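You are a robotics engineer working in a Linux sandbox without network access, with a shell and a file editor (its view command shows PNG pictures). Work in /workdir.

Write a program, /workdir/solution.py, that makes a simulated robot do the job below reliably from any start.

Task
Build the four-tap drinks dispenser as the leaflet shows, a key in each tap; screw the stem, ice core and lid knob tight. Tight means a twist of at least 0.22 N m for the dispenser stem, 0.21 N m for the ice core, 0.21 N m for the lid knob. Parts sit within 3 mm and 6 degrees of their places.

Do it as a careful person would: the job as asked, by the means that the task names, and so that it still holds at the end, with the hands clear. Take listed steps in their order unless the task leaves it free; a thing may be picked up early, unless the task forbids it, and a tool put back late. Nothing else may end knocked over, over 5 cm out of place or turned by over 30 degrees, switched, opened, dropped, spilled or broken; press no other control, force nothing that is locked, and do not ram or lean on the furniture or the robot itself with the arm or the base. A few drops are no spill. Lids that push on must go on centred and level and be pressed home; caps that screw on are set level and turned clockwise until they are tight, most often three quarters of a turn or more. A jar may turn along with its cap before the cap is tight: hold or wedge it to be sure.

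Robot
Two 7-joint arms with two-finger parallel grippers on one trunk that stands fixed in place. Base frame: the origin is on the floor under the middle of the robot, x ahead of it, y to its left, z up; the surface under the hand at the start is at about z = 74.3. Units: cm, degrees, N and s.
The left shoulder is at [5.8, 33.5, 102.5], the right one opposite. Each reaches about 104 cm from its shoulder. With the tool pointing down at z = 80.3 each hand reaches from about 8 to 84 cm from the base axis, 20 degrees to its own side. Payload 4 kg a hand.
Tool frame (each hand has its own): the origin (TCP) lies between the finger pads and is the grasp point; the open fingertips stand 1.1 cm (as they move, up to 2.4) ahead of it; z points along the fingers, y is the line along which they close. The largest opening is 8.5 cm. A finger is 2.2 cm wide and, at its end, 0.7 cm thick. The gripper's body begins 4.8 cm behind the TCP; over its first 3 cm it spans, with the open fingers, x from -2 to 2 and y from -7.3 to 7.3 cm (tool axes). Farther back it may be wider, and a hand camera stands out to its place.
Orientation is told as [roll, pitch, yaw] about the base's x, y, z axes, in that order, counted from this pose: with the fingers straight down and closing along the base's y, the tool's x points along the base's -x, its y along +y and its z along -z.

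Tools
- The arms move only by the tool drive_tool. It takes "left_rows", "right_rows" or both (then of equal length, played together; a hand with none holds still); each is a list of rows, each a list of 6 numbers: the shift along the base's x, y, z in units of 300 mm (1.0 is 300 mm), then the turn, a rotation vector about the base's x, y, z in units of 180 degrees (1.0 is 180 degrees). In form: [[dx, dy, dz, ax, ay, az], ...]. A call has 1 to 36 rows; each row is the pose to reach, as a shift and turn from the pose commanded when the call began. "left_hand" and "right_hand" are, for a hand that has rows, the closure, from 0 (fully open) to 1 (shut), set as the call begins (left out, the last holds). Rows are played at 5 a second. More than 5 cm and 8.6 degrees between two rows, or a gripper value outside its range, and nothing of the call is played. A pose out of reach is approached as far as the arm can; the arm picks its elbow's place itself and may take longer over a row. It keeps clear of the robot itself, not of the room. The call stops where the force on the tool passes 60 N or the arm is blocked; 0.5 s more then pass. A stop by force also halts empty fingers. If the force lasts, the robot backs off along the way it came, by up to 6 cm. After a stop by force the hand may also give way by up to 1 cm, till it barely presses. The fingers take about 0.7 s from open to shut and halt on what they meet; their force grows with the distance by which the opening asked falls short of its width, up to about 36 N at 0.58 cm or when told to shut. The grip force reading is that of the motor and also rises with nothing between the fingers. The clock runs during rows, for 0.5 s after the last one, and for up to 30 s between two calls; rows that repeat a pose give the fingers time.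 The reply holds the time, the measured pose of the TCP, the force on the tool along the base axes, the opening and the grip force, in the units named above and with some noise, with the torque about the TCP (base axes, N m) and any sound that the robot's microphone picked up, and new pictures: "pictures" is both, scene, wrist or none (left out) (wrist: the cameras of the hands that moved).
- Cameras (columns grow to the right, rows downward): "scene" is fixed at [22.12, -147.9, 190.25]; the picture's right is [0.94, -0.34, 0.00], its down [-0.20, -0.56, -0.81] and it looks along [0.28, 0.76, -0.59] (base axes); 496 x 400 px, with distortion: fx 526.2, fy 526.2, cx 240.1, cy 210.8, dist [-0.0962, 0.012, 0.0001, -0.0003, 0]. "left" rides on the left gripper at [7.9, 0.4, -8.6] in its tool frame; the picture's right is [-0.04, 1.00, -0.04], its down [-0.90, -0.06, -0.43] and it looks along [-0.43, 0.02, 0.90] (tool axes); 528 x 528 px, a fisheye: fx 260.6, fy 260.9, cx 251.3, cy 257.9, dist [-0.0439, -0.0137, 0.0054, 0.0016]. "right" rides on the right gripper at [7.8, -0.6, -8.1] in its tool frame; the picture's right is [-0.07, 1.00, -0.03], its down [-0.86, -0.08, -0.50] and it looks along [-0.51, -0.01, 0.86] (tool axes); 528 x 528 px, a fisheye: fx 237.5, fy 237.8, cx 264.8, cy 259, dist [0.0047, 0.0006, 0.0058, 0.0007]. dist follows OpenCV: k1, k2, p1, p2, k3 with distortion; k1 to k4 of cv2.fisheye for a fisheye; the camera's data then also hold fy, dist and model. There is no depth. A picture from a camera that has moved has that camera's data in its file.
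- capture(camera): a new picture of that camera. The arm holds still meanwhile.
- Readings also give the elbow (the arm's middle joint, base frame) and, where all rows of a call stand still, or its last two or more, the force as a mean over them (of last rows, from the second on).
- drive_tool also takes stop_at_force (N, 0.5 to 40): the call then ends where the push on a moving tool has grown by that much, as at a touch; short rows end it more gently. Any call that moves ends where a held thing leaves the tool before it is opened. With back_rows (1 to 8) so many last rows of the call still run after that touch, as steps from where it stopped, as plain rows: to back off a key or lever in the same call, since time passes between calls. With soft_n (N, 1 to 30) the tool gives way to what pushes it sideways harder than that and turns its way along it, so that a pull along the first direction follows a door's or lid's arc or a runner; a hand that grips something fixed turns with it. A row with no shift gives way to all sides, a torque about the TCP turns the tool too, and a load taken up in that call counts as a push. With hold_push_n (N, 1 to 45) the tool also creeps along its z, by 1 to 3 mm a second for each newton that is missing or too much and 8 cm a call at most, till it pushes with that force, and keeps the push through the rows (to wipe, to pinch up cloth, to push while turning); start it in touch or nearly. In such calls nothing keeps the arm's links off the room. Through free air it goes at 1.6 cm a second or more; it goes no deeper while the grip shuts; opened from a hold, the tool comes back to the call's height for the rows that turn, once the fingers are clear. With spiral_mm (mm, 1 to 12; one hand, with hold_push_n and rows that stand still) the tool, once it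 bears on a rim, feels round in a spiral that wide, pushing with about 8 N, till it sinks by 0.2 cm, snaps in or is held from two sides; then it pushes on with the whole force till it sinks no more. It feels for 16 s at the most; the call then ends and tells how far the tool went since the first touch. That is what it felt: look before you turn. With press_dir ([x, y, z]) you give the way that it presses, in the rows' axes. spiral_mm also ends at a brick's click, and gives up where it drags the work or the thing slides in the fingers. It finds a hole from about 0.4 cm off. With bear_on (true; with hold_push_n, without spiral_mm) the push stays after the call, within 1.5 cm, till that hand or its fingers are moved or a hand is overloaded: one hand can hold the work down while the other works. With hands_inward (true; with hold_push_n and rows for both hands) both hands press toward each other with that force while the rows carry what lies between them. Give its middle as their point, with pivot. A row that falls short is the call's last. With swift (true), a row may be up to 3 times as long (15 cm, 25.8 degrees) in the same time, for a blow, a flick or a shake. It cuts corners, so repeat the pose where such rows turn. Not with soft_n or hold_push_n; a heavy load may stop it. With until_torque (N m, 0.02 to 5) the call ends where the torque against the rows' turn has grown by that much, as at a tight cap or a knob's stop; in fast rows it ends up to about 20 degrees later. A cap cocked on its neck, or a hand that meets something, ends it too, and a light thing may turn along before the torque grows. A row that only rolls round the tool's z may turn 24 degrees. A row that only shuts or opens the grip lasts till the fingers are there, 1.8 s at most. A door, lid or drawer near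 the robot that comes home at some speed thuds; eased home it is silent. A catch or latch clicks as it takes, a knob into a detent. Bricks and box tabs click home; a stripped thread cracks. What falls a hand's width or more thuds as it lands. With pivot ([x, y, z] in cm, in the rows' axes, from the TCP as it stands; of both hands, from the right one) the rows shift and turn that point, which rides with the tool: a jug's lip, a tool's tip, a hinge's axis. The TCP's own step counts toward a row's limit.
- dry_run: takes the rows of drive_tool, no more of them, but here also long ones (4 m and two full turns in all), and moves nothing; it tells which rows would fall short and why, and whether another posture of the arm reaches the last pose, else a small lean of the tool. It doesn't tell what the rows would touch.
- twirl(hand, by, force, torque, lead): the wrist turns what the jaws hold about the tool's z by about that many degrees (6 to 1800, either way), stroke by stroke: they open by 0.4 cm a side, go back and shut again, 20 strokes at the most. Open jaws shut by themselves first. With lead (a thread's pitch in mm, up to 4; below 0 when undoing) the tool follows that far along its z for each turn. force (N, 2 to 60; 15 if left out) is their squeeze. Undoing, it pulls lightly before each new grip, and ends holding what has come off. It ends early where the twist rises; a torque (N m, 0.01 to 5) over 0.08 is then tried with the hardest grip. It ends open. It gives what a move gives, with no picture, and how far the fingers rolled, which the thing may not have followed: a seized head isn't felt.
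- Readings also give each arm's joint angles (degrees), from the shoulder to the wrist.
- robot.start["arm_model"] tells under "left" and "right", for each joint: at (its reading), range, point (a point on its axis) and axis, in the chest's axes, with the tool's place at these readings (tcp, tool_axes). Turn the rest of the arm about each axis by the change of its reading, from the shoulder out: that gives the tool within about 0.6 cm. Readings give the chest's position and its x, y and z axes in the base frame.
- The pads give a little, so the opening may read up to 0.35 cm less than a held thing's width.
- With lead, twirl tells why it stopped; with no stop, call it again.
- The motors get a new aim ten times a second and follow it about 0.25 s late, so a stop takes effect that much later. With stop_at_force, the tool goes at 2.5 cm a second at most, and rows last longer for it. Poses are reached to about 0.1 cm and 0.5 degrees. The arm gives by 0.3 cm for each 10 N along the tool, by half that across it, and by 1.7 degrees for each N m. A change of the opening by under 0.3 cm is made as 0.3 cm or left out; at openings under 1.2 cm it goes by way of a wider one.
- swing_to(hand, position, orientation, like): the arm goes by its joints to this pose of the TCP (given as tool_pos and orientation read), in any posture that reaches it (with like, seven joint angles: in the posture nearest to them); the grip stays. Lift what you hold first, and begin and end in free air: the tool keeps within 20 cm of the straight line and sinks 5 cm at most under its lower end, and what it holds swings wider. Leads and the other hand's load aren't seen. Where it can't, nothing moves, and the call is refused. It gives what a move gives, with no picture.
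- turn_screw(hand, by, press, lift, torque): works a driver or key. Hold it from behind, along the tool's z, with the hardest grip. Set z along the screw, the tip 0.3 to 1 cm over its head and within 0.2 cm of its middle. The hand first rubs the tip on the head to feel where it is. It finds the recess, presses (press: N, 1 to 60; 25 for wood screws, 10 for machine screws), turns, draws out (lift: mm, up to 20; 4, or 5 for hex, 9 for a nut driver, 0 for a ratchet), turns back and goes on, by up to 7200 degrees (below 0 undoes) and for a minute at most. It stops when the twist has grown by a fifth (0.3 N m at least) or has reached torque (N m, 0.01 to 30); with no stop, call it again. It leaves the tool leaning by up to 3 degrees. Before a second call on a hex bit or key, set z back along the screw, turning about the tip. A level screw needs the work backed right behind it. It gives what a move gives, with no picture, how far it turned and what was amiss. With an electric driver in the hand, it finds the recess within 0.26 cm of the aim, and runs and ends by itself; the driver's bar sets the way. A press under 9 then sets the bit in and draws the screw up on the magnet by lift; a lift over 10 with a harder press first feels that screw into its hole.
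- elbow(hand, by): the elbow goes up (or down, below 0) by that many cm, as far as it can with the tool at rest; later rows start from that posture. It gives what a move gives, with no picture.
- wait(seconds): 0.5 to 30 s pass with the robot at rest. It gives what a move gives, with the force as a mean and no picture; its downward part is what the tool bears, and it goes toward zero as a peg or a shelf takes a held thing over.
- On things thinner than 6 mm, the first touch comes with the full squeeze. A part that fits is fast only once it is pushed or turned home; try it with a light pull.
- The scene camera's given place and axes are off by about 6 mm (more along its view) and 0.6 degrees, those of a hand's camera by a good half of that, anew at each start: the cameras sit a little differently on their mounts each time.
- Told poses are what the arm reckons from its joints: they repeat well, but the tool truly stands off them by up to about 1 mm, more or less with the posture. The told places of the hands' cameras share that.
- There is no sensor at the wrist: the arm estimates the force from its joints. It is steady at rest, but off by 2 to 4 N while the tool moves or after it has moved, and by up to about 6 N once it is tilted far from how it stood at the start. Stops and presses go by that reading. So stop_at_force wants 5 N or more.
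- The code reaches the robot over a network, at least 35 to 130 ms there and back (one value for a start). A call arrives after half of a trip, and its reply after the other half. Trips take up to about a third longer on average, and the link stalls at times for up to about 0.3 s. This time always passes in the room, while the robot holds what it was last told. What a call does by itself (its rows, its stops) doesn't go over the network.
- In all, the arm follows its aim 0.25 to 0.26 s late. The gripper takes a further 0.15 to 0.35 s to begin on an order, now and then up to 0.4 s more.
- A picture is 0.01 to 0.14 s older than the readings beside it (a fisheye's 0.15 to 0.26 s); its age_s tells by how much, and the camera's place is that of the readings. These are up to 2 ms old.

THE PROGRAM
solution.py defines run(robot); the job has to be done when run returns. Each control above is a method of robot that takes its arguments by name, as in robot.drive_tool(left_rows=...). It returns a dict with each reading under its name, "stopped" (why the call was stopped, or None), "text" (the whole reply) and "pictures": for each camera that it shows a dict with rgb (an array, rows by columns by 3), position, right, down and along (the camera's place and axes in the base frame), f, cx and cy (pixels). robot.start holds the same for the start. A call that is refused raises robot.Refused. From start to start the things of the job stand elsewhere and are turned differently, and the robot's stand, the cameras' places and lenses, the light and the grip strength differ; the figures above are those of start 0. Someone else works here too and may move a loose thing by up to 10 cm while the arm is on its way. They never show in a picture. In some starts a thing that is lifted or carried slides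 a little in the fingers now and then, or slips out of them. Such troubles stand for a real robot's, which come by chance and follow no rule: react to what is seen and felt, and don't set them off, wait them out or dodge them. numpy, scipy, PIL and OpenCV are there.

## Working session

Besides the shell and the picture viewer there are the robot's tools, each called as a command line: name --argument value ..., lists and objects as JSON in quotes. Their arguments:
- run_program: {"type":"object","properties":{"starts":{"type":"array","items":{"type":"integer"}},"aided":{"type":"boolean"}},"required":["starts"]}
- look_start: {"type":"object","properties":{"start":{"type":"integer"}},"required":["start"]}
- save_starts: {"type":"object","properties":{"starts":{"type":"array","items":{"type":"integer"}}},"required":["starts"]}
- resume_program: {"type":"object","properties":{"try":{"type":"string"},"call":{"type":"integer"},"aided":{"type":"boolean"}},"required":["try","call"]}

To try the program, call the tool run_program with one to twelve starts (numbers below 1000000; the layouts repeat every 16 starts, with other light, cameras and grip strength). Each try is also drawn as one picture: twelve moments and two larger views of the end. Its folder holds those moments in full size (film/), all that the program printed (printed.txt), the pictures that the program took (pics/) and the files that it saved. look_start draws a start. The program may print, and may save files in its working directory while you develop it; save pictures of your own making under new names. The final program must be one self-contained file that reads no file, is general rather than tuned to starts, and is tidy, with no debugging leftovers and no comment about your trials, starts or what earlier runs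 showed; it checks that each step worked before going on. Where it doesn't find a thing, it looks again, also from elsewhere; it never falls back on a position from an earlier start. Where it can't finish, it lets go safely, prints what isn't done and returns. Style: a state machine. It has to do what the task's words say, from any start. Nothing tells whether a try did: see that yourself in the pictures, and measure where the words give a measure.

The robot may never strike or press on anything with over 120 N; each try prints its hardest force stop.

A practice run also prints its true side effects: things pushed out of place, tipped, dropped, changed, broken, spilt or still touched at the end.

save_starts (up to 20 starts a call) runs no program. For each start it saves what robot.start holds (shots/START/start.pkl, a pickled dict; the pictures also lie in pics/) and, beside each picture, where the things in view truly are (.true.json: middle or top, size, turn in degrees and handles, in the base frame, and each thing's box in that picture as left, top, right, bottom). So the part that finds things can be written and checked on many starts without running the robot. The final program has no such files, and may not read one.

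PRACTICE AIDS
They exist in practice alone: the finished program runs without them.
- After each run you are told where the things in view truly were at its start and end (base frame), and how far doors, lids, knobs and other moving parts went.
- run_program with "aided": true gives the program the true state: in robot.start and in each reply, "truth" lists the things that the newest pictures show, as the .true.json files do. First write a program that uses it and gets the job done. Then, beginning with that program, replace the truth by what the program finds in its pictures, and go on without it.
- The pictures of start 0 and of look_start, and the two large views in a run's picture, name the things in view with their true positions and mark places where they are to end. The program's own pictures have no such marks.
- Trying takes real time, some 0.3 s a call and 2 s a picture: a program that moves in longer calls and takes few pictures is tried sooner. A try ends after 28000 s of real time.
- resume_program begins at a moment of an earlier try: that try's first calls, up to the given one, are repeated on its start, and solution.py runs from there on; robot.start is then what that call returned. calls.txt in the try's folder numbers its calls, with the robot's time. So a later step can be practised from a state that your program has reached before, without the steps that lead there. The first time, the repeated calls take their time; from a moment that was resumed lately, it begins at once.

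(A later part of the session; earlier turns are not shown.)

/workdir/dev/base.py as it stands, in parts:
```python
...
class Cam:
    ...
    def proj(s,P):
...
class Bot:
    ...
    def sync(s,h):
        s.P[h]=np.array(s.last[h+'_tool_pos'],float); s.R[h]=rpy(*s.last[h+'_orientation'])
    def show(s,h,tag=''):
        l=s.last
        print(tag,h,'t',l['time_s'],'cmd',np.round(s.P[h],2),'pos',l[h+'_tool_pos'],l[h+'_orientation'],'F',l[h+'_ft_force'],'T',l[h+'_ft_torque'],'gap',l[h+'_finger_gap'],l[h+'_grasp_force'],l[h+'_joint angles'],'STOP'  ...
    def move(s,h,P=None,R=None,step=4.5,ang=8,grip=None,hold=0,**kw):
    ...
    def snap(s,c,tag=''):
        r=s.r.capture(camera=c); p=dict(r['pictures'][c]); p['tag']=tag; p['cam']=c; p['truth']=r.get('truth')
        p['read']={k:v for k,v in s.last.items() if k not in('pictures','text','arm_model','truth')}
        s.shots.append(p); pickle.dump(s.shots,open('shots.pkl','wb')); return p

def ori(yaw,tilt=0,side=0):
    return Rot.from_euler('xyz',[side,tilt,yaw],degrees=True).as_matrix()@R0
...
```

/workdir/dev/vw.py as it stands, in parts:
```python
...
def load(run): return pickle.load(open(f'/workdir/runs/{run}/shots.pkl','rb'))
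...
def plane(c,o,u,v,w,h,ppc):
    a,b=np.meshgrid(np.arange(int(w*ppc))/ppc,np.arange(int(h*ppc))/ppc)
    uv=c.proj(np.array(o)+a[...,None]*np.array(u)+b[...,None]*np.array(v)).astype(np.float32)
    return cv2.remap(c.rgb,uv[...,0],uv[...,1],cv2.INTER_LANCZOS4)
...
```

View /workdir/pics/m.png

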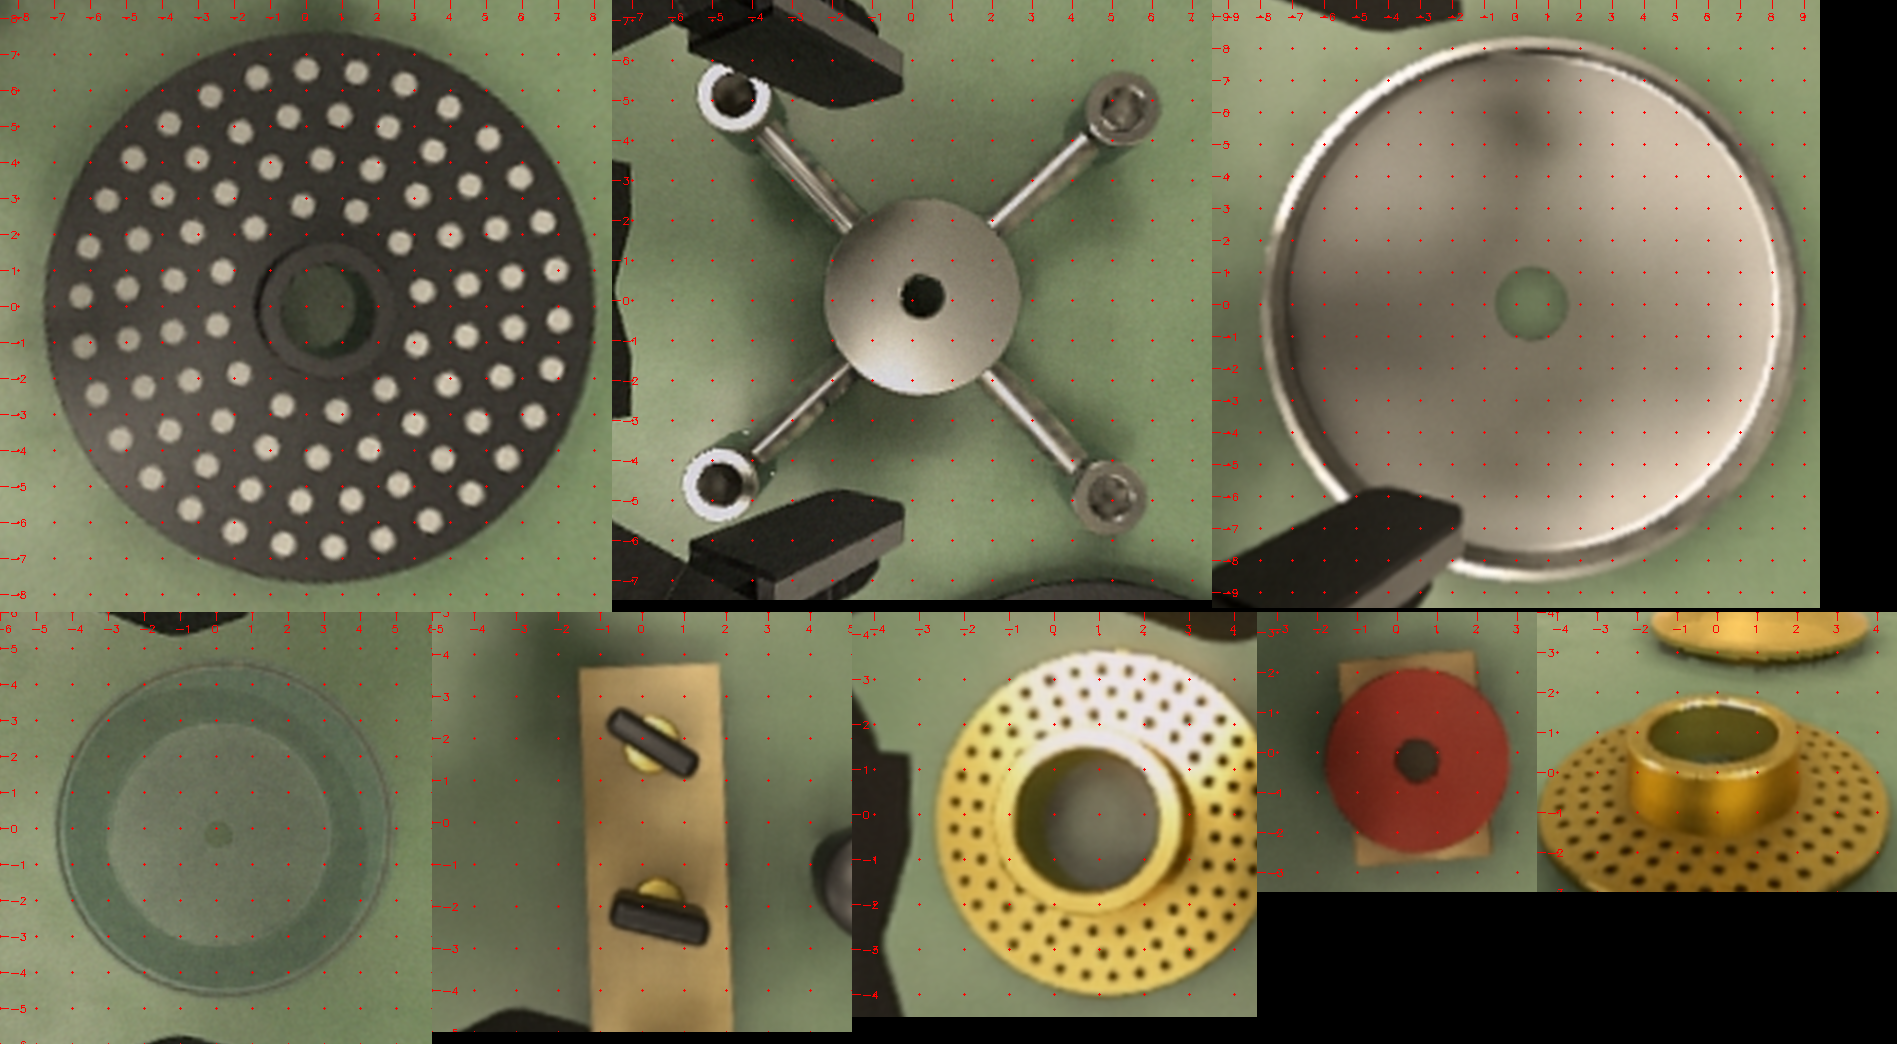

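```bash
cd /workdir && cat > dev/cal0.py <<'E'
from vw import *
from scipy.optimize import least_squares
from scipy import ndimage as ni
S=load('004_start0')
def dots(p,x,y,z):
    c=Cam(p); ppc=20; w=18
    im=plane(c,[x-w/2,y-w/2,z],[1,0,0],[0,1,0],w,w,ppc).astype(np.float32).mean(2)
    d=cv2.GaussianBlur(im,(0,0),.16*ppc)-cv2.GaussianBlur(im,(0,0),.26*ppc)
    m=(d==ni.maximum_filter(d,15))&(d>12); out=[]
    for i,j in zip(*np.nonzero(m)):
        if 15<i<w*ppc-15 and 15<j<w*ppc-15:
            a=np.linspace(0,6.28,16,endpoint=False); ring=ni.map_coordinates(im,[i+.55*ppc*np.sin(a),j+.55*ppc*np.cos(a)],order=1)
            if ring.max()>.6*im[i,j] or np.ptp(ring)>.2*im[i,j]: continue
            di=.5*(d[i-1,j]-d[i+1,j])/(d[i-1,j]-2*d[i,j]+d[i+1,j]); dj=.5*(d[i,j-1]-d[i,j+1])/(d[i,j-1]-2*d[i,j]+d[i,j+1])
            out.append([x-w/2+(j+dj)/ppc,y-w/2+(i+di)/ppc,z])
    return np.array(out),c.proj(np.array(out))
P,_=dots(S[6],73.2,10.8,75.3); c=P.mean(0); print(len(P),c)
r=np.hypot(*(P-c)[:,:2].T); a=np.arctan2(*(P-c)[:,1::-1].T)
N=[12,18,24,30]; RR=[2.85,4.1,5.4,6.65]
for n,R in zip(N,RR):
    m=abs(r-R)<.5; print(m.sum(),r[m].mean(),r[m].std(),np.degrees(np.angle(np.exp(1j*n*a[m]).mean()))/n,abs(np.exp(1j*n*a[m]).mean()))
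ref=P-c
obs=[]
for p in S[4:11]:
    Q,uv=dots(p,73.2,10.8,75.3); best=None
    for dx in np.arange(-1,1,.2):
        for dy in np.arange(-1,1,.2):
            D=np.linalg.norm((Q-[73.2+dx,10.8+dy,75.3])[:,None]-ref[None],axis=2); s=np.minimum(D.min(1),.4).sum()
            if best is None or s<best[0]: best=(s,D)
    D=best[1]; ok=D.min(1)<.45; obs.append((Cam(p),uv[ok],D.argmin(1)[ok])); print(ok.sum(),len(ok))
ring=np.argmin(abs(r[:,None]-RR),1); n=np.array(N)[ring]
ph=np.array([np.angle(np.exp(1j*N[k]*a[ring==k]).mean())/N[k] for k in range(4)])
a0=np.round((a-ph[ring])*n/2/np.pi)*2*np.pi/n
import copy
def res(x,intr,per):
    M=np.c_[x[6]+x[9:13][ring]*np.cos(a0+x[13:17][ring]),x[7]+x[9:13][ring]*np.sin(a0+x[13:17][ring]),np.full(len(a0),x[8])]; o=[]
    for k,(c,uv,i) in enumerate(obs):
        c=copy.copy(c); c.p=c.p+x[:3]@c.R+per*x[21+3*k:24+3*k]; c.R=Rot.from_rotvec(x[3:6]).as_matrix()@c.R
        if intr: c.f=c.f*(1+x[17]); c.c=c.c+x[18:20]; c.d=c.d+[x[20],0,0,0]
        o.append((c.proj(M[i])-uv).ravel())
    return np.concatenate(o+[x[21:]*10])
np.set_printoptions(precision=3,suppress=True,linewidth=200)
for intr,per in[(0,0),(1,0),(0,1),(1,1)]:
    f=least_squares(res,np.r_[np.zeros(6),73.2,10.8,75.3,RR,ph,np.zeros(4+21)],args=(intr,per))
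    print(intr,per,'rms',f.fun.std(),f.x[:3],np.degrees(f.x[3:6]),f.x[6:13],np.degrees(f.x[13:17]),f.x[17:21]); print(f.x[21:].reshape(-1,3).T)
E
cd dev && python3 cal0.py
```

```text
84 [73.58016206 10.7489508  75.3       ]
12 2.8908082662443135 0.006974556963780012 9.316315757007493 0.9992485568666497
18 4.136836859920626 0.007306353504754936 9.210095153241712 0.9995349294207214
24 5.3852779916017255 0.010293902474439762 -5.760802106820223 0.9994198858592345
30 6.639584014362788 0.008875721159457088 -2.793436985961617 0.9993309849841263
84 84
76 76
84 84
62 62
69 69
84 84
84 84
0 0 rms 0.49274534124534086 [ 0.038  0.181 -1.119] [ 0.192 -0.12   1.208] [73.46  10.82  75.532  2.996  4.285  5.575  6.873] [10.525 10.422 -4.536 -1.573] [ 910.59    81.499 1257.912  334.026]
[[0. 0. 0. 0. 0. 0. 0.]
 [0. 0. 0. 0. 0. 0. 0.]
 [0. 0. 0. 0. 0. 0. 0.]]
1 0 rms 0.4811030735985717 [ 0.025  0.149 -1.171] [1.37  1.064 1.323] [73.362 10.851 75.499  2.91   4.163  5.415  6.677] [10.635 10.522 -4.446 -1.489] [ 0.033 -5.558  5.122 -0.017]
[[0. 0. 0. 0. 0. 0. 0.]
 [0. 0. 0. 0. 0. 0. 0.]
 [0. 0. 0. 0. 0. 0. 0.]]
0 1 rms 0.12931146919222875 [ 0.108  0.162 -0.337] [ 0.257  0.086 -0.624] [73.325 10.756 75.505  2.899  4.149  5.399  6.656] [ 8.659  8.559 -6.408 -3.441] [-557.259  471.344  -27.48   351.963]
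[[-0.013  0.051  0.025 -0.066 -0.011 -0.003  0.017]
 [ 0.048 -0.001  0.027 -0.019 -0.022  0.042 -0.076]
 [-0.17   0.073 -0.033  0.025  0.049  0.029  0.027]]
1 1 rms 0.1255234925519387 [ 0.095  0.141 -0.372] [ 0.808  0.08  -0.523] [73.297 10.77  75.493  2.873  4.111  5.351  6.596] [ 8.765  8.662 -6.307 -3.34 ] [ 0.011 -0.078  2.318 -0.004]
[[-0.013  0.05   0.022 -0.059 -0.01  -0.002  0.011]
 [ 0.047 -0.006  0.027 -0.019 -0.017  0.042 -0.075]
 [-0.168  0.068 -0.028  0.026  0.04   0.028  0.034]]
```

```bash
cd /workdir
cat > dev/exp.py <<'E'
def T(b,name,near=None):
    l=[t for t in (b.r.capture(camera='scene')['truth']) if t['name']==name]
    if near is not None: l.sort(key=lambda t:np.hypot(*(np.array(t['centre'][:2])-near)))
    if not l: print('  TRUE',name,'unseen'); return None
    t=l[0]; print('  TRUE',name,t['centre'],t['yaw'],'tilt',t['tilt'],t['foot_top_z']); return np.array(t['centre'])
def tipz(gap): return 2.4-1.3*(gap/8.5)**2.6
def cl(gap): return float(np.clip(1-gap/8.5,0,1))
def extra(r):
    known=('left_','right_','chest','time_s','right joints','left joints')
    print('   >>',[l for l in r['text'].split('\n') if not l.startswith(known)])
def brief(s,h,tag=''):
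    l=s.last
    print(tag,h[0],'t',l['time_s'],l[h+'_tool_pos'],l[h+'_orientation'],'F',l.get(h+'_mean force',l[h+'_ft_force']),'T',l[h+'_ft_torque'],'gap',l[h+'_finger_gap'],l[h+'_grasp_force'],'q',np.round(l[h+'_joint angles']).astype(int),l['stopped'] or '')
Bot.show=brief
def turn(b,h,P,y0,y1,tilt):
    n=math.ceil(abs(y1-y0)/120) or 1; P0=b.P[h].copy()
    for i in range(1,n+1): b.move(h,P0+(np.array(P)-P0)*i/n,ori(y0+(y1-y0)*i/n,tilt if i==n else 0))
Z=np.array([0,0,1.])
E
cat dev/base.py dev/exp.py > solution.py && cat >> solution.py <<'E'
def run(robot):
    b=Bot(robot); h='right'
    turn(b,h,[62,-22,97],0,-180,30); R=b.R[h]
    c=T(b,'drip pan')
    for k in range(2):
        tip=np.array([c[0]+.3,c[1]+8.15,74.3+.35+.55]); P=tip-R[:,2]*2.4
        b.move(h,P+4*Z,grip=cl(2.5)); c=T(b,'drip pan')
    b.move(h,P,step=1,hold=3); b.show(h,'at rim')
    b.move(h,grip=1,hold=5); b.show(h,'grip'); T(b,'drip pan')
    b.move(h,P+7*Z,step=1,hold=4); b.show(h,'lift'); c=T(b,'drip pan'); b.snap(h,'pan')
    f=T(b,'dispenser foot')
    b.move(h,b.P[h]+(f-c)*[1,1,0],step=2,hold=2); b.snap(h,'over'); T(b,'drip pan'); T(b,'dispenser foot')
    r=b.move(h,b.P[h]-6.5*Z,step=.5,stop_at_force=6); extra(r); T(b,'drip pan'); b.snap(h,'down')
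E
```

```text
(no output)
```

run_program --starts '[0]' --aided true

```text
start 0: the program ran to its end; ended at 23 s after 21 calls; force stops 0; side effects: dd pan is still touched; picture: runs/005_start0/film.png
truly, at the start (base frame, cm): dispenser foot middle [71.3, -7.8, 77.0], turned -114.0 degrees; drip pan middle [75.3, -27.5, 75.1], turned -90.0 degrees; drip grid middle [73.2, 10.8, 75.4], turned -111.0 degrees; tap ring middle [68.2, 26.7, 76.1], turned -47.0 degrees; tap key middle [55.8, -26.0, 76.5], turned -32.0 degrees; tap key middle [56.0, -30.2, 76.5], turned -13.0 degrees; tap key middle [56.1, -34.5, 76.5], turned -8.0 degrees; tap key middle [56.2, -38.8, 76.5], turned -117.0 degrees; rubber seal middle [58.3, -7.2, 75.7], turned 108.0 degrees; glass globe middle [85.3, 32.3, 78.3], turned -62.0 degrees; strainer ring middle [67.7, -49.6, 75.1], turned -69.0 degrees; dispenser lid middle [80.6, -48.7, 76.2], turned -85.0 degrees; dispenser stem middle [55.2, 10.4, 80.1], turned -95.0 degrees; ice core middle [62.8, -38.5, 80.3], turned -95.0 degrees; lid knob middle [61.7, -29.6, 75.8], turned -93.0 degrees; key block middle [56.0, -32.4, 75.2], turned -88.0 degrees
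truly, at the end (base frame, cm): dispenser foot middle [71.3, -7.8, 77.0], turned -114.0 degrees; drip pan middle [71.3, -7.7, 76.7], turned -92.0 degrees; drip grid middle [73.2, 10.8, 75.4], turned -111.0 degrees; tap ring middle [68.2, 26.7, 76.1], turned -47.0 degrees; tap key middle [55.8, -26.0, 76.5], turned -32.0 degrees; tap key middle [56.0, -30.2, 76.5], turned -13.0 degrees; tap key middle [56.1, -34.5, 76.5], turned -8.0 degrees; tap key middle [56.2, -38.8, 76.5], turned -117.0 degrees; rubber seal middle [58.3, -7.2, 75.7], turned 108.0 degrees; glass globe middle [85.3, 32.3, 78.3], turned -62.0 degrees; strainer ring middle [67.7, -49.6, 75.1], turned -69.0 degrees; dispenser lid middle [80.6, -48.7, 76.2], turned -85.0 degrees; dispenser stem middle [55.2, 10.4, 80.1], turned -95.0 degrees; ice core middle [62.8, -38.5, 80.3], turned -95.0 degrees; lid knob middle [61.7, -29.6, 75.8], turned -93.0 degrees; seal rest middle [58.3, -7.2, 74.9], turned -85.0 degrees
  TRUE drip pan [75.3, -27.5, 75.1] -90.0 tilt 0 [74.3, 75.8]
  TRUE drip pan [75.3, -27.5, 75.1] -90.0 tilt 0 [74.3, 75.8]
  TRUE drip pan [75.3, -27.5, 75.1] -90.0 tilt 0 [74.3, 75.8]
at rim r t 10.7 [74.35, -19.34, 77.25] [0.1, 30.0, -179.9] F [-0.94, -0.25, -0.01] T [0.15, 0.0, 0.06] gap 2.43 0.0 q [ 15  53   2  85  26  14 -38] 
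grip r t 13.1 [74.35, -19.33, 77.27] [-0.2, 30.0, 180.0] F [-1.0, -0.13, -0.02] T [0.26, -0.01, 0.03] gap 0.48 34.1 q [ 15  53   2  85  26  14 -38] 
  TRUE drip pan [75.1, -27.4, 75.1] -92.0 tilt 0 [74.3, 75.8]
lift r t 15.9 [74.4, -19.4, 84.28] [-0.1, 30.0, 180.0] F [0.51, 0.88, -2.4] T [0.21, 0.19, -0.28] gap 0.48 33.6 q [ 13  47  -3  83  24  22 -34] 
  TRUE drip pan [75.1, -27.5, 82.1] -92.0 tilt 0 [81.3, 82.8]
  TRUE dispenser foot [71.3, -7.8, 77.0] -114.0 tilt 0 [74.3, 79.7]
  TRUE drip pan [71.3, -7.8, 82.1] -92.0 tilt 0 [81.3, 82.8]
  TRUE dispenser foot [71.3, -7.8, 77.0] -114.0 tilt 0 [74.3, 79.7]
stopped r t 22.7 [70.64, 0.38, 78.74] [-0.1, 30.0, 180.0] F [-0.2, -0.6, -0.5] T [0.33, 0.0, -0.06] gap 0.48 33.1 q [ 38  57   8  73  22  27 -53] stopped in row 13 (right hand): the force on the tool changed by as much as was asked; the commanded pose now lies on the row's line, as far along as the tool got
   >> ["stopped in row 13 (right hand): the force on the tool changed by as much as was asked; the commanded pose now lies on the row's line, as far along as the tool got"]
  TRUE drip pan [71.3, -7.7, 76.7] -92.0 tilt 1 [75.8, 77.7]
```

```bash
cd /workdir && cat dev/base.py dev/exp.py > solution.py && cat >> solution.py <<'E'
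def run(robot):
    b=Bot(robot); h='right'
    b.move(h,grip=cl(2.5),hold=4); b.move(h,b.P[h]+12*Z); T(b,'drip pan')
    R=ori(-150,30); c=T(b,'drip grid'); P=np.array([c[0],c[1],75.5+.15+.55])-R[:,2]*2.3+np.array([.87,.5,0])*.5
    b.move(h,P+12*Z,R,grip=cl(5.5)); b.move(h,P+3*Z); T(b,'drip grid')
    b.move(h,P,step=1,hold=3); b.show(h,'at hub')
    b.move(h,grip=1,hold=5); b.show(h,'grip'); T(b,'drip grid')
    b.move(h,P+7*Z,step=1,hold=4); b.show(h,'lift'); c=T(b,'drip grid'); b.snap(h,'grid')
    f=np.array([71.3,-7.8,0])
    b.move(h,b.P[h]+(f-c)*[1,1,0],step=2,hold=2); b.snap(h,'over'); T(b,'drip grid')
    r=b.move(h,b.P[h]-6.5*Z,step=.5,stop_at_force=6); T(b,'drip grid')
    b.move(h,b.P[h]+[-2,-15,0],step=.7,hold=3); b.show(h,'dragged'); c=T(b,'drip grid'); T(b,'drip pan'); T(b,'dispenser foot')
    b.move(h,grip=cl(6),hold=4); b.move(h,b.P[h]+14*Z); c=T(b,'drip grid'); T(b,'drip pan')
    b.move(h,[c[0],c[1],88],ori(-150),grip=0)
    for yaw in (-270,-225,-180,-135,-90,-45,0):
        b.move(h,None,ori(yaw),hold=3); b.snap(h,'spin')
    b.show(h)
    for d in ([-5,0,0],[0,-5,0],[0,0,-5],[-5,0,10]):
        b.move(h,np.array([c[0],c[1],88])+d,hold=1); b.snap(h,'early'); b.last=robot.wait(seconds=.5); b.snap(h,'shift')
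    for yaw,t in ((0,-25),(-90,0),(-180,25),(-180,40)):
        R=ori(yaw,t); b.move(h,np.array([c[0],c[1],77])-R[:,2]*12,R,hold=3); b.snap(h,'tilt'); b.show(h)
E
```

```text
(no output)
```

resume_program --try "005_start0" --call 21 --aided true

```text
start 0: the program ran to its end; ended at 96 s after 65 calls; force stops 0; side effects: none; picture: runs/006_start0/film.png
truly, at the start (base frame, cm): dispenser foot middle [71.3, -7.8, 77.0], turned -114.0 degrees; drip pan middle [75.3, -27.5, 75.1], turned -90.0 degrees; drip grid middle [73.2, 10.8, 75.4], turned -111.0 degrees; tap ring middle [68.2, 26.7, 76.1], turned -47.0 degrees; tap key middle [55.8, -26.0, 76.5], turned -32.0 degrees; tap key middle [56.0, -30.2, 76.5], turned -13.0 degrees; tap key middle [56.1, -34.5, 76.5], turned -8.0 degrees; tap key middle [56.2, -38.8, 76.5], turned -117.0 degrees; rubber seal middle [58.3, -7.2, 75.7], turned 108.0 degrees; glass globe middle [85.3, 32.3, 78.3], turned -62.0 degrees; strainer ring middle [67.7, -49.6, 75.1], turned -69.0 degrees; dispenser lid middle [80.6, -48.7, 76.2], turned -85.0 degrees; dispenser stem middle [55.2, 10.4, 80.1], turned -95.0 degrees; ice core middle [62.8, -38.5, 80.3], turned -95.0 degrees; lid knob middle [61.7, -29.6, 75.8], turned -93.0 degrees; key block middle [56.0, -32.4, 75.2], turned -88.0 degrees
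truly, at the end (base frame, cm): dispenser foot middle [69.3, -21.8, 77.0], turned -113.0 degrees; drip pan middle [69.3, -21.7, 76.6], turned -92.0 degrees; drip grid middle [69.3, -21.9, 77.3], turned -113.0 degrees; tap ring middle [68.2, 26.7, 76.1], turned -47.0 degrees; tap key middle [55.8, -26.0, 76.5], turned -32.0 degrees; tap key middle [56.0, -30.2, 76.5], turned -13.0 degrees; tap key middle [56.1, -34.5, 76.5], turned -8.0 degrees; tap key middle [56.2, -38.8, 76.5], turned -117.0 degrees; rubber seal middle [58.3, -7.2, 75.7], turned 108.0 degrees; glass globe middle [85.3, 32.3, 78.3], turned -62.0 degrees; strainer ring middle [67.7, -49.6, 75.1], turned -69.0 degrees; dispenser lid middle [80.6, -48.7, 76.2], turned -85.0 degrees; dispenser stem middle [55.2, 10.4, 80.1], turned -95.0 degrees; ice core middle [62.8, -38.5, 80.3], turned -95.0 degrees; lid knob middle [61.7, -29.6, 75.8], turned -93.0 degrees; key block middle [56.0, -32.4, 75.2], turned -88.0 degrees
-111.0 tilt 0 [74.3, 76.6]
at hub r t 30.7 [72.59, 10.38, 78.24] [0.1, 30.1, -149.8] F [-0.07, -1.61, -1.13] T [0.37, 0.11, -0.01] gap 5.49 0.0 q [ 30  63 -10  59  20  29 -17] 
grip r t 32.9 [72.58, 10.38, 78.25] [0.1, 30.1, -149.8] F [-0.21, -1.57, -0.97] T [0.33, 0.09, -0.01] gap 3.6 35.2 q [ 30  63 -10  59  20  29 -17] 
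  TRUE drip grid [73.3, 10.8, 75.4] -111.0 tilt 0 [74.3, 76.6]
lift r t 35.7 [72.6, 10.44, 85.25] [0.1, 30.1, -149.8] F [0.54, -0.78, -2.57] T [0.46, 0.08, -0.22] gap 3.6 35.4 q [ 29  58 -12  57  19  36 -15] 
  TRUE drip grid [73.3, 10.8, 82.4] -111.0 tilt 0 [81.3, 83.6]
  TRUE drip grid [71.2, -7.7, 82.5] -113.0 tilt 0 [81.2, 83.7]
stopped r t 42.1 [70.62, -8.11, 80.06] [0.3, 30.2, -149.7] F [-1.4, -0.3, -0.4] T [0.05, -0.1, -0.34] gap 3.57 35.3 q [ 10  51 -16  86  21  15  -5] stopped in row 13 (right hand): the force on the tool changed by as much as was asked; the commanded pose now lies on the row's line, as far along as the tool got
  TRUE drip grid [71.3, -7.7, 77.3] -113.0 tilt 0 [76.1, 78.4]
dragged r t 47.8 [68.59, -22.31, 80.23] [-0.7, 30.5, -149.9] F [0.82, 9.06, 0.78] T [0.45, 0.09, -0.12] gap 3.57 35.3 q [-14  50 -27  96  24  12   8] 
  TRUE drip grid [69.3, -21.9, 77.4] -113.0 tilt 1 [76.1, 78.8]
  TRUE drip pan [69.3, -21.7, 76.6] -92.0 tilt 0 [75.8, 77.3]
  TRUE dispenser foot [69.3, -21.8, 77.0] -113.0 tilt 0 [74.3, 79.7]
SHORT r t 50.4 [68.59, -22.3, 80.18] [-0.7, 30.6, -149.9] F [0.65, 0.29, -0.9] T [0.23, 0.09, -0.14] gap 5.97 0.1 q [-14  50 -27  96  24  12   8] 
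SHORT r t 51.7 [68.52, -23.15, 94.01] [0.2, 30.0, -149.8] F [0.1, 0.7, 0.4] T [-0.05, 0.11, -0.2] gap 5.97 0.0 q [-20  38 -37  89  19  31  12] 
  TRUE drip grid [69.3, -21.9, 77.3] -113.0 tilt 0 [76.1, 78.4]
  TRUE drip pan [69.3, -21.7, 76.6] -92.0 tilt 0 [75.8, 77.3]
 r t 73.7 [69.33, -21.89, 88.0] [0.2, 0.0, 0.0] F [1.22, 0.25, -0.57] T [0.18, 0.38, -0.09] gap 8.52 0.1 q [ -6  62 -49  50  42  82 150] 
 r t 86.2 [64.29, -21.95, 87.96] [0.3, -24.7, -0.2] F [0.7, 0.3, -0.91] T [0.19, 0.19, 0.0] gap 8.52 0.1 q [-18  46 -54  97  70  46 113] 
 r t 89.8 [69.33, -21.91, 89.05] [0.1, 0.1, -90.3] F [-0.42, -0.18, -1.39] T [-0.06, 0.06, -0.15] gap 8.52 0.1 q [ -4  59 -42  50  36  81  63] 
 r t 93.6 [64.29, -21.96, 87.95] [-0.2, 25.2, 179.7] F [1.03, 2.23, -0.8] T [0.03, 0.09, -0.16] gap 8.52 0.1 q [  6  35 -11  99  29  25 -38] 
 r t 95.8 [61.63, -21.89, 86.28] [-0.3, 40.0, 179.6] F [-0.1, 0.12, 1.47] T [0.12, 0.39, -0.2] gap 8.52 0.1 q [ 42  36  36 120  37 -13 -59]
```

```bash
cd /workdir && cat > dev/cal1.py <<'E'
from vw import *
from scipy.optimize import least_squares
from scipy import ndimage as ni
import copy
np.set_printoptions(precision=3,suppress=True,linewidth=200)
S=[p for p in load('006_start0') if p['tag'] in('spin','early','shift','tilt')]
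src=open('cal0.py').read(); exec(src[src.index('def dots'):src.index('P,_=dots')])
pat=np.array([[r*np.cos(k*2*np.pi/n),r*np.sin(k*2*np.pi/n),0] for n,r in zip([12,18,24,30],[2.9,4.15,5.4,6.65]) for k in range(n)])
C=np.array([69.3,-21.9,77.3]); yaw=np.radians(-113)
M0=Rot.from_rotvec([0,0,yaw]).apply(pat)
obs=[]
for p in S:
    Q,uv=dots(p,*C); best=None
    for dx in np.arange(-1,1,.2):
        for dy in np.arange(-1,1,.2):
            D=np.linalg.norm((Q-C-[dx,dy,0])[:,None]-M0[None],axis=2); s=np.minimum(D.min(1),.4).sum()
            if best is None or s<best[0]: best=(s,D)
    D=best[1]; ok=D.min(1)<.45; obs.append((Cam(p),uv[ok],D.argmin(1)[ok]))
def cam(c,x):
    c=copy.copy(c); c.p=c.p+x[:3]@c.R; c.R=Rot.from_rotvec(x[3:6]).as_matrix()@c.R; return c
def model(x): return C+x[6:9]+(1+x[12])*Rot.from_rotvec(x[9:12]).apply(M0)
def res(x,idx):
    M=model(x); return np.concatenate([(cam(obs[k][0],x).proj(M[obs[k][2]])-obs[k][1]).ravel() for k in idx]+[x[:3]*.1])
for name,idx in(('spin',range(7)),('all',[k for k,p in enumerate(S) if p['tag']!='early'])):
    f=least_squares(res,np.zeros(13),args=(idx,)); x=f.x
    print(name,f.fun.std(),x[:3],np.degrees(x[3:6]),x[6:9],np.degrees(x[9:12]),x[12])
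for k,(c,uv,i) in enumerate(obs):
    M=model(x)[i]; cc=cam(c,x)
    g=least_squares(lambda e:(cc.proj(C+e[:3]+Rot.from_rotvec(e[3:]).apply(M-C))-uv).ravel(),np.zeros(6))
    print(S[k]['tag'],len(i),round(g.fun.std(),3),g.x[:3]*10,np.degrees(g.x[3:]),np.round(S[k]['read']['right_joint angles']))
E
cd dev && python3 cal1.py
```

```text
spin 0.14561717578906078 [-0.048  1.18   1.105] [ 0.117 -0.75   0.879] [-0.02  -0.     2.458] [-0.164 -0.008  1.368] -0.16564203523870255
all 0.21888599624999652 [-0.131  0.404  0.248] [ 0.077 -0.176 -0.288] [-0.039  0.001 -0.115] [-0.121 -0.005  0.023] -0.013671742327283881
spin 76 0.083 [ 0.057  0.371 -0.127] [-0.088  0.146  0.082] [ 12.  54.   5.  51.  -4.  75. -98.]
spin 76 0.079 [ 0.257  0.188 -0.19 ] [-0.183  0.049  0.038] [  8.  54.  -6.  51.   5.  75. -57.]
spin 71 0.079 [0.04  0.176 0.145] [-0.073 -0.04   0.038] [  4.  55. -14.  51.  12.  75. -16.]
spin 62 0.1 [-0.13   0.029  0.198] [ 0.15  -0.1    0.029] [  2.  56. -23.  51.  19.  76.  25.]
spin 73 0.097 [-0.004 -0.068  0.157] [ 0.044 -0.106  0.052] [ -2.  58. -32.  50.  28.  78.  66.]
spin 84 0.098 [-0.17  -0.014  0.14 ] [ 0.136 -0.063  0.071] [ -4.  59. -40.  50.  34.  79. 108.]
spin 84 0.097 [ 0.182 -0.044  0.053] [0.134 0.082 0.068] [ -6.  62. -49.  50.  42.  82. 150.]
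early 84 0.093 [-0.178  0.434 -0.19 ] [0.13  0.137 0.068] [-11.  56. -50.  66.  40.  75. 145.]
shift 84 0.087 [-0.05   0.094  0.233] [0.095 0.062 0.061] [-11.  56. -50.  66.  40.  75. 145.]
early 84 0.097 [-0.126 -0.024  0.046] [0.14  0.053 0.137] [-12.  60. -49.  53.  41.  81. 154.]
shift 84 0.093 [ 0.033 -0.017  0.087] [0.214 0.108 0.127] [-12.  60. -49.  53.  41.  81. 154.]
early 84 0.133 [ 0.156 -0.074  0.115] [0.196 0.017 0.034] [ -6.  64. -47.  54.  42.  76. 149.]
shift 84 0.133 [-0.101  0.049 -0.039] [0.16  0.06  0.062] [ -6.  64. -47.  54.  42.  76. 149.]
early 84 0.073 [-0.386 -0.271 -0.114] [0.105 0.202 0.082] [ -9.  51. -52.  55.  37.  88. 149.]
shift 84 0.074 [-0.304 -0.284  0.331] [0.136 0.137 0.067] [ -9.  51. -52.  55.  37.  88. 149.]
tilt 83 0.169 [-0.241  0.099 -0.101] [0.049 0.136 0.072] [-18.  46. -54.  97.  70.  46. 113.]
tilt 76 0.095 [-0.077 -0.003  0.208] [ 0.075 -0.09   0.084] [ -4.  59. -42.  50.  36.  81.  63.]
tilt 80 0.079 [ 0.04  -0.269 -0.216] [-0.22   0.111 -0.51 ] [  6.  35. -11.  99.  29.  25. -38.]
tilt 84 0.08 [ 0.198 -0.225 -0.128] [-0.16   0.063 -0.051] [ 42.  36.  36. 120.  37. -13. -59.]
```

```bash
cd /workdir && cat >> dev/exp.py <<'E'
def spin(b,h,deg,per=20,dz=0,hold=0,**kw):
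    n=math.ceil(abs(deg)/per); ax=b.R[h][:,2]
    rows=[list(map(float,np.r_[ax*dz*i/n/30,ax*deg*i/n/180])) for i in range(1,n+1)]
    b.last=b.r.drive_tool(**{h+'_rows':rows+[rows[-1]]*hold},**kw); b.sync(h); return b.last
def still(b,h,n=3,**kw):
    b.last=b.r.drive_tool(**{h+'_rows':[[0.]*6]*n},**kw); b.sync(h); return b.last
E
cat dev/base.py dev/exp.py > solution.py && cat >> solution.py <<'E'
def run(robot):
    b=Bot(robot); h='right'
    b.move(h,[55,-25,100])
    b.last=robot.swing_to(hand=h,position=[55,-25,100],orientation=[0,0,0],like=[-27.3,35.2,-67.7,87.3,32.9,79.6,137.3]); b.sync(h); b.show(h,'swung'); extra(b.last)
    c=T(b,'dispenser stem'); P=np.array([c[0],c[1],74.3+7.5])
    b.move(h,P+10*Z,ori(20),grip=cl(6)); T(b,'dispenser stem')
    b.move(h,P,step=2,hold=3); b.show(h,'at')
    b.move(h,grip=1,hold=5); b.show(h,'grip')
    b.move(h,P+7*Z,step=1,hold=4); b.show(h,'lift'); c=T(b,'dispenser stem'); b.snap(h,'stem')
    f=np.array([69.3,-21.8,0])
    b.move(h,b.P[h]+(f-c)*[1,1,0],ori(0),step=2,hold=2); b.snap(h,'over'); c=T(b,'dispenser stem')
    b.move(h,b.P[h]+(f-c)*[1,1,0],hold=2); b.show(h)
    r=b.move(h,b.P[h]-3*Z,step=.2,stop_at_force=6); T(b,'dispenser stem')
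    r=still(b,h,5,hold_push_n=8,spiral_mm=3); extra(r); b.show(h,'spiral'); T(b,'dispenser stem')
    for k in range(3):
        r=spin(b,h,90,10,hold=2,hold_push_n=6,until_torque=.3); extra(r); b.show(h,'turn'); T(b,'dispenser stem')
    print([robot.wait(seconds=.5)[h+'_ft_torque'][2] for k in range(10)])
E
```

```text
(no output)
```

resume_program --try "006_start0" --call 86 --aided true

```text
start 0: the program ran to its end; ended at 166 s after 34 calls; force stops 0; side effects: dd pan is still touched; picture: runs/007_start0/film.png
truly, at the start (base frame, cm): dispenser foot middle [71.3, -7.8, 77.0], turned -114.0 degrees; drip pan middle [75.3, -27.5, 75.1], turned -90.0 degrees; drip grid middle [73.2, 10.8, 75.4], turned -111.0 degrees; tap ring middle [68.2, 26.7, 76.1], turned -47.0 degrees; tap key middle [55.8, -26.0, 76.5], turned -32.0 degrees; tap key middle [56.0, -30.2, 76.5], turned -13.0 degrees; tap key middle [56.1, -34.5, 76.5], turned -8.0 degrees; tap key middle [56.2, -38.8, 76.5], turned -117.0 degrees; rubber seal middle [58.3, -7.2, 75.7], turned 108.0 degrees; glass globe middle [85.3, 32.3, 78.3], turned -62.0 degrees; strainer ring middle [67.7, -49.6, 75.1], turned -69.0 degrees; dispenser lid middle [80.6, -48.7, 76.2], turned -85.0 degrees; dispenser stem middle [55.2, 10.4, 80.1], turned -95.0 degrees; ice core middle [62.8, -38.5, 80.3], turned -95.0 degrees; lid knob middle [61.7, -29.6, 75.8], turned -93.0 degrees; key block middle [56.0, -32.4, 75.2], turned -88.0 degrees
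truly, at the end (base frame, cm): drip pan middle [69.4, -21.7, 76.6], turned -93.0 degrees; drip grid middle [69.3, -21.8, 77.3], turned -113.0 degrees; tap ring middle [68.2, 26.7, 76.1], turned -47.0 degrees; tap key middle [55.8, -26.0, 76.5], turned -32.0 degrees; tap key middle [56.0, -30.2, 76.5], turned -13.0 degrees; tap key middle [56.1, -34.5, 76.5], turned -8.0 degrees; tap key middle [56.2, -38.8, 76.5], turned -117.0 degrees; rubber seal middle [58.3, -7.4, 75.7], turned 107.0 degrees; glass globe middle [85.3, 32.3, 78.3], turned -62.0 degrees; strainer ring middle [67.7, -49.6, 75.1], turned -69.0 degrees; dispenser lid middle [80.6, -48.7, 76.2], turned -85.0 degrees; dispenser stem middle [65.3, -13.4, 78.5], turned -118.0 degrees; ice core middle [62.8, -38.5, 80.3], turned -95.0 degrees; lid knob middle [61.7, -29.6, 75.8], turned -93.0 degrees; key block middle [56.0, -32.4, 75.2], turned -88.0 degrees; seal rest middle [58.3, -7.4, 74.9], turned -86.0 degrees
0 [74.3, 85.8]
  TRUE dispenser stem [55.2, 10.4, 80.1] -95.0 tilt 0 [74.3, 85.8]
at r t 110.5 [55.14, 10.41, 81.75] [-0.1, 0.2, 20.1] F [-1.27, 0.2, -1.94] T [0.22, -0.1, -0.11] gap 6.03 0.1 q [ 25  69 -54  50  50  79 136] 
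grip r t 112.9 [55.13, 10.42, 81.77] [-0.2, 0.2, 20.1] F [-1.21, 0.31, -1.63] T [0.2, -0.1, -0.08] gap 3.39 36.0 q [ 25  69 -54  50  50  79 136] 
stopped r t 114.5 [55.15, 10.41, 87.33] [-0.1, 0.1, 20.2] F [-0.5, -0.6, -0.3] T [0.1, -0.05, -0.12] gap 0.93 23.2 q [ 26  65 -54  46  48  85 139] stopped in row 6 (right hand): the held thing left the tool; the commanded pose is now the measured one
lift r t 114.5 [55.15, 10.41, 87.33] [-0.1, 0.1, 20.2] F [-0.5, -0.6, -0.3] T [0.1, -0.05, -0.12] gap 0.93 23.2 q [ 26  65 -54  46  48  85 139] stopped in row 6 (right hand): the held thing left the tool; the commanded pose is now the measured one
  TRUE dispenser stem [55.1, 10.4, 80.1] -98.0 tilt 0 [74.3, 85.8]
stopped r t 118.7 [68.93, -20.84, 87.32] [0.3, 0.1, 0.7] F [-1.0, -1.4, -1.2] T [0.35, -0.13, -0.17] gap 0.0 26.0 q [ -6  63 -52  51  45  82 149] stopped in row 18 (right hand): the held thing left the tool; the commanded pose is now the measured one
  TRUE dispenser stem [64.9, -13.8, 78.5] -125.0 tilt 59 [73.7, 83.4]
 r t 120.4 [73.35, -28.9, 87.31] [0.2, 0.1, 0.7] F [-0.5, -1.61, -0.76] T [0.36, -0.02, -0.2] gap 0.0 25.2 q [ -9  67 -51  38  46  87 161] 
  TRUE dispenser stem [64.9, -13.8, 78.5] -125.0 tilt 59 [73.7, 83.4]
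   >> ['the right tool went since the first touch: [-0.21, -0.18, 0.0]']
spiral r t 144.1 [73.15, -29.01, 79.71] [0.4, -0.4, -0.2] F [0.08, 0.49, 5.81] T [0.23, -0.06, -0.03] gap 0.0 25.9 q [-11  70 -47  46  45  76 158] 
  TRUE dispenser stem [65.2, -13.5, 78.5] -120.0 tilt 60 [73.7, 83.3]
   >> []
turn r t 147.4 [73.0, -29.29, 79.71] [0.6, 0.8, -89.3] F [-0.72, -1.75, 6.02] T [0.17, 0.13, -0.19] gap 0.0 26.0 q [ -8  66 -32  47  29  72  75] 
  TRUE dispenser stem [65.3, -13.5, 78.5] -120.0 tilt 60 [73.7, 83.3]
   >> []
turn r t 151.8 [73.04, -29.52, 79.75] [-0.6, 1.1, -179.4] F [0.89, -3.65, 5.56] T [0.09, 0.35, -0.03] gap 0.0 25.9 q [ -2  63 -13  49  12  68  -8] 
  TRUE dispenser stem [65.3, -13.4, 78.5] -118.0 tilt 60 [73.7, 83.3]
   >> []
turn r t 155.1 [73.04, -29.41, 79.72] [-1.8, -1.1, 90.6] F [-2.73, -1.35, 6.18] T [-0.04, -0.14, 0.01] gap 0.0 25.7 q [  5  62   6  51  -7  66 -89] 
  TRUE dispenser stem [65.3, -13.4, 78.5] -118.0 tilt 60 [73.7, 83.3]
[0.02, 0.01, 0.03, 0.02, 0.01, 0.01, 0.01, 0.01, 0.03, 0.03]
```

```bash
cd /workdir && tail -2 runs/006_start0/calls.txt; head -12 runs/007_start0/printed.txt; tail -1 runs/007_start0/calls.txt
```

```text
85 95.8 s drive_tool
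86 95.8 s capture
swung r t 105.7 [55.02, -25.05, 100.01] [0.0, -0.2, -0.2] F [-0.8, 0.2, 1.4] T [0.0, -0.03, -0.1] gap 8.52 0.0 q [-24  41 -64  78  37  83 141] 
   >> []
  TRUE dispenser stem [55.2, 10.4, 80.1] -95.0 tilt 0 [74.3, 85.8]
  TRUE dispenser stem [55.2, 10.4, 80.1] -95.0 tilt 0 [74.3, 85.8]
at r t 110.5 [55.14, 10.41, 81.75] [-0.1, 0.2, 20.1] F [-1.27, 0.2, -1.94] T [0.22, -0.1, -0.11] gap 6.03 0.1 q [ 25  69 -54  50  50  79 136] 
grip r t 112.9 [55.13, 10.42, 81.77] [-0.2, 0.2, 20.1] F [-1.21, 0.31, -1.63] T [0.2, -0.1, -0.08] gap 3.39 36.0 q [ 25  69 -54  50  50  79 136] 
stopped r t 114.5 [55.15, 10.41, 87.33] [-0.1, 0.1, 20.2] F [-0.5, -0.6, -0.3] T [0.1, -0.05, -0.12] gap 0.93 23.2 q [ 26  65 -54  46  48  85 139] stopped in row 6 (right hand): the held thing left the tool; the commanded pose is now the measured one
lift r t 114.5 [55.15, 10.41, 87.33] [-0.1, 0.1, 20.2] F [-0.5, -0.6, -0.3] T [0.1, -0.05, -0.12] gap 0.93 23.2 q [ 26  65 -54  46  48  85 139] stopped in row 6 (right hand): the held thing left the tool; the commanded pose is now the measured one
  TRUE dispenser stem [55.1, 10.4, 80.1] -98.0 tilt 0 [74.3, 85.8]
stopped r t 118.7 [68.93, -20.84, 87.32] [0.3, 0.1, 0.7] F [-1.0, -1.4, -1.2] T [0.35, -0.13, -0.17] gap 0.0 26.0 q [ -6  63 -52  51  45  82 149] stopped in row 18 (right hand): the held thing left the tool; the commanded pose is now the measured one
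  TRUE dispenser stem [64.9, -13.8, 78.5] -125.0 tilt 59 [73.7, 83.4]
 r t 120.4 [73.35, -28.9, 87.31] [0.2, 0.1, 0.7] F [-0.5, -1.61, -0.76] T [0.36, -0.02, -0.2] gap 0.0 25.2 q [ -9  67 -51  38  46  87 161] 
120 165.9 s wait
```

```bash
cd /workdir && cat dev/base.py dev/exp.py > solution.py && cat >> solution.py <<'E'
def run(robot):
    b=Bot(robot); h='right'
    b.move(h,[55,-25,100])
    b.last=robot.swing_to(hand=h,position=[55,-25,100],orientation=[0,0,0],like=[-27.3,35.2,-67.7,87.3,32.9,79.6,137.3]); b.sync(h)
    for k in range(3):
        c=T(b,'dispenser stem'); P=np.array([c[0],c[1],74.3+7.5])
        if k: b.move(h,grip=cl(6),hold=4)
        b.move(h,P+10*Z,ori(20),grip=cl(6))
        b.move(h,P,step=2,hold=3)
        b.move(h,grip=1,hold=5); b.show(h,'grip')
        r=b.move(h,P+7*Z,step=1,hold=4); b.show(h,'lift'); c=T(b,'dispenser stem')
        if not r['stopped']: break
    else: return
    b.snap(h,'stem')
    f=np.array([69.3,-21.8,0])
    if b.move(h,b.P[h]+(f-c)*[1,1,0],ori(0),step=2,hold=2)['stopped']: return
    b.snap(h,'over'); c=T(b,'dispenser stem')
    b.move(h,b.P[h]+(f-c)*[1,1,0],hold=2); b.show(h)
    r=b.move(h,b.P[h]-3*Z,step=.2,stop_at_force=6); T(b,'dispenser stem')
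    r=still(b,h,5,hold_push_n=8,spiral_mm=3); extra(r); b.show(h,'spiral'); T(b,'dispenser stem')
    for k in range(3):
        r=spin(b,h,90,10,hold=2,hold_push_n=6,until_torque=.3); extra(r); b.show(h,'turn'); T(b,'dispenser stem')
E
```

```text
(no output)
```

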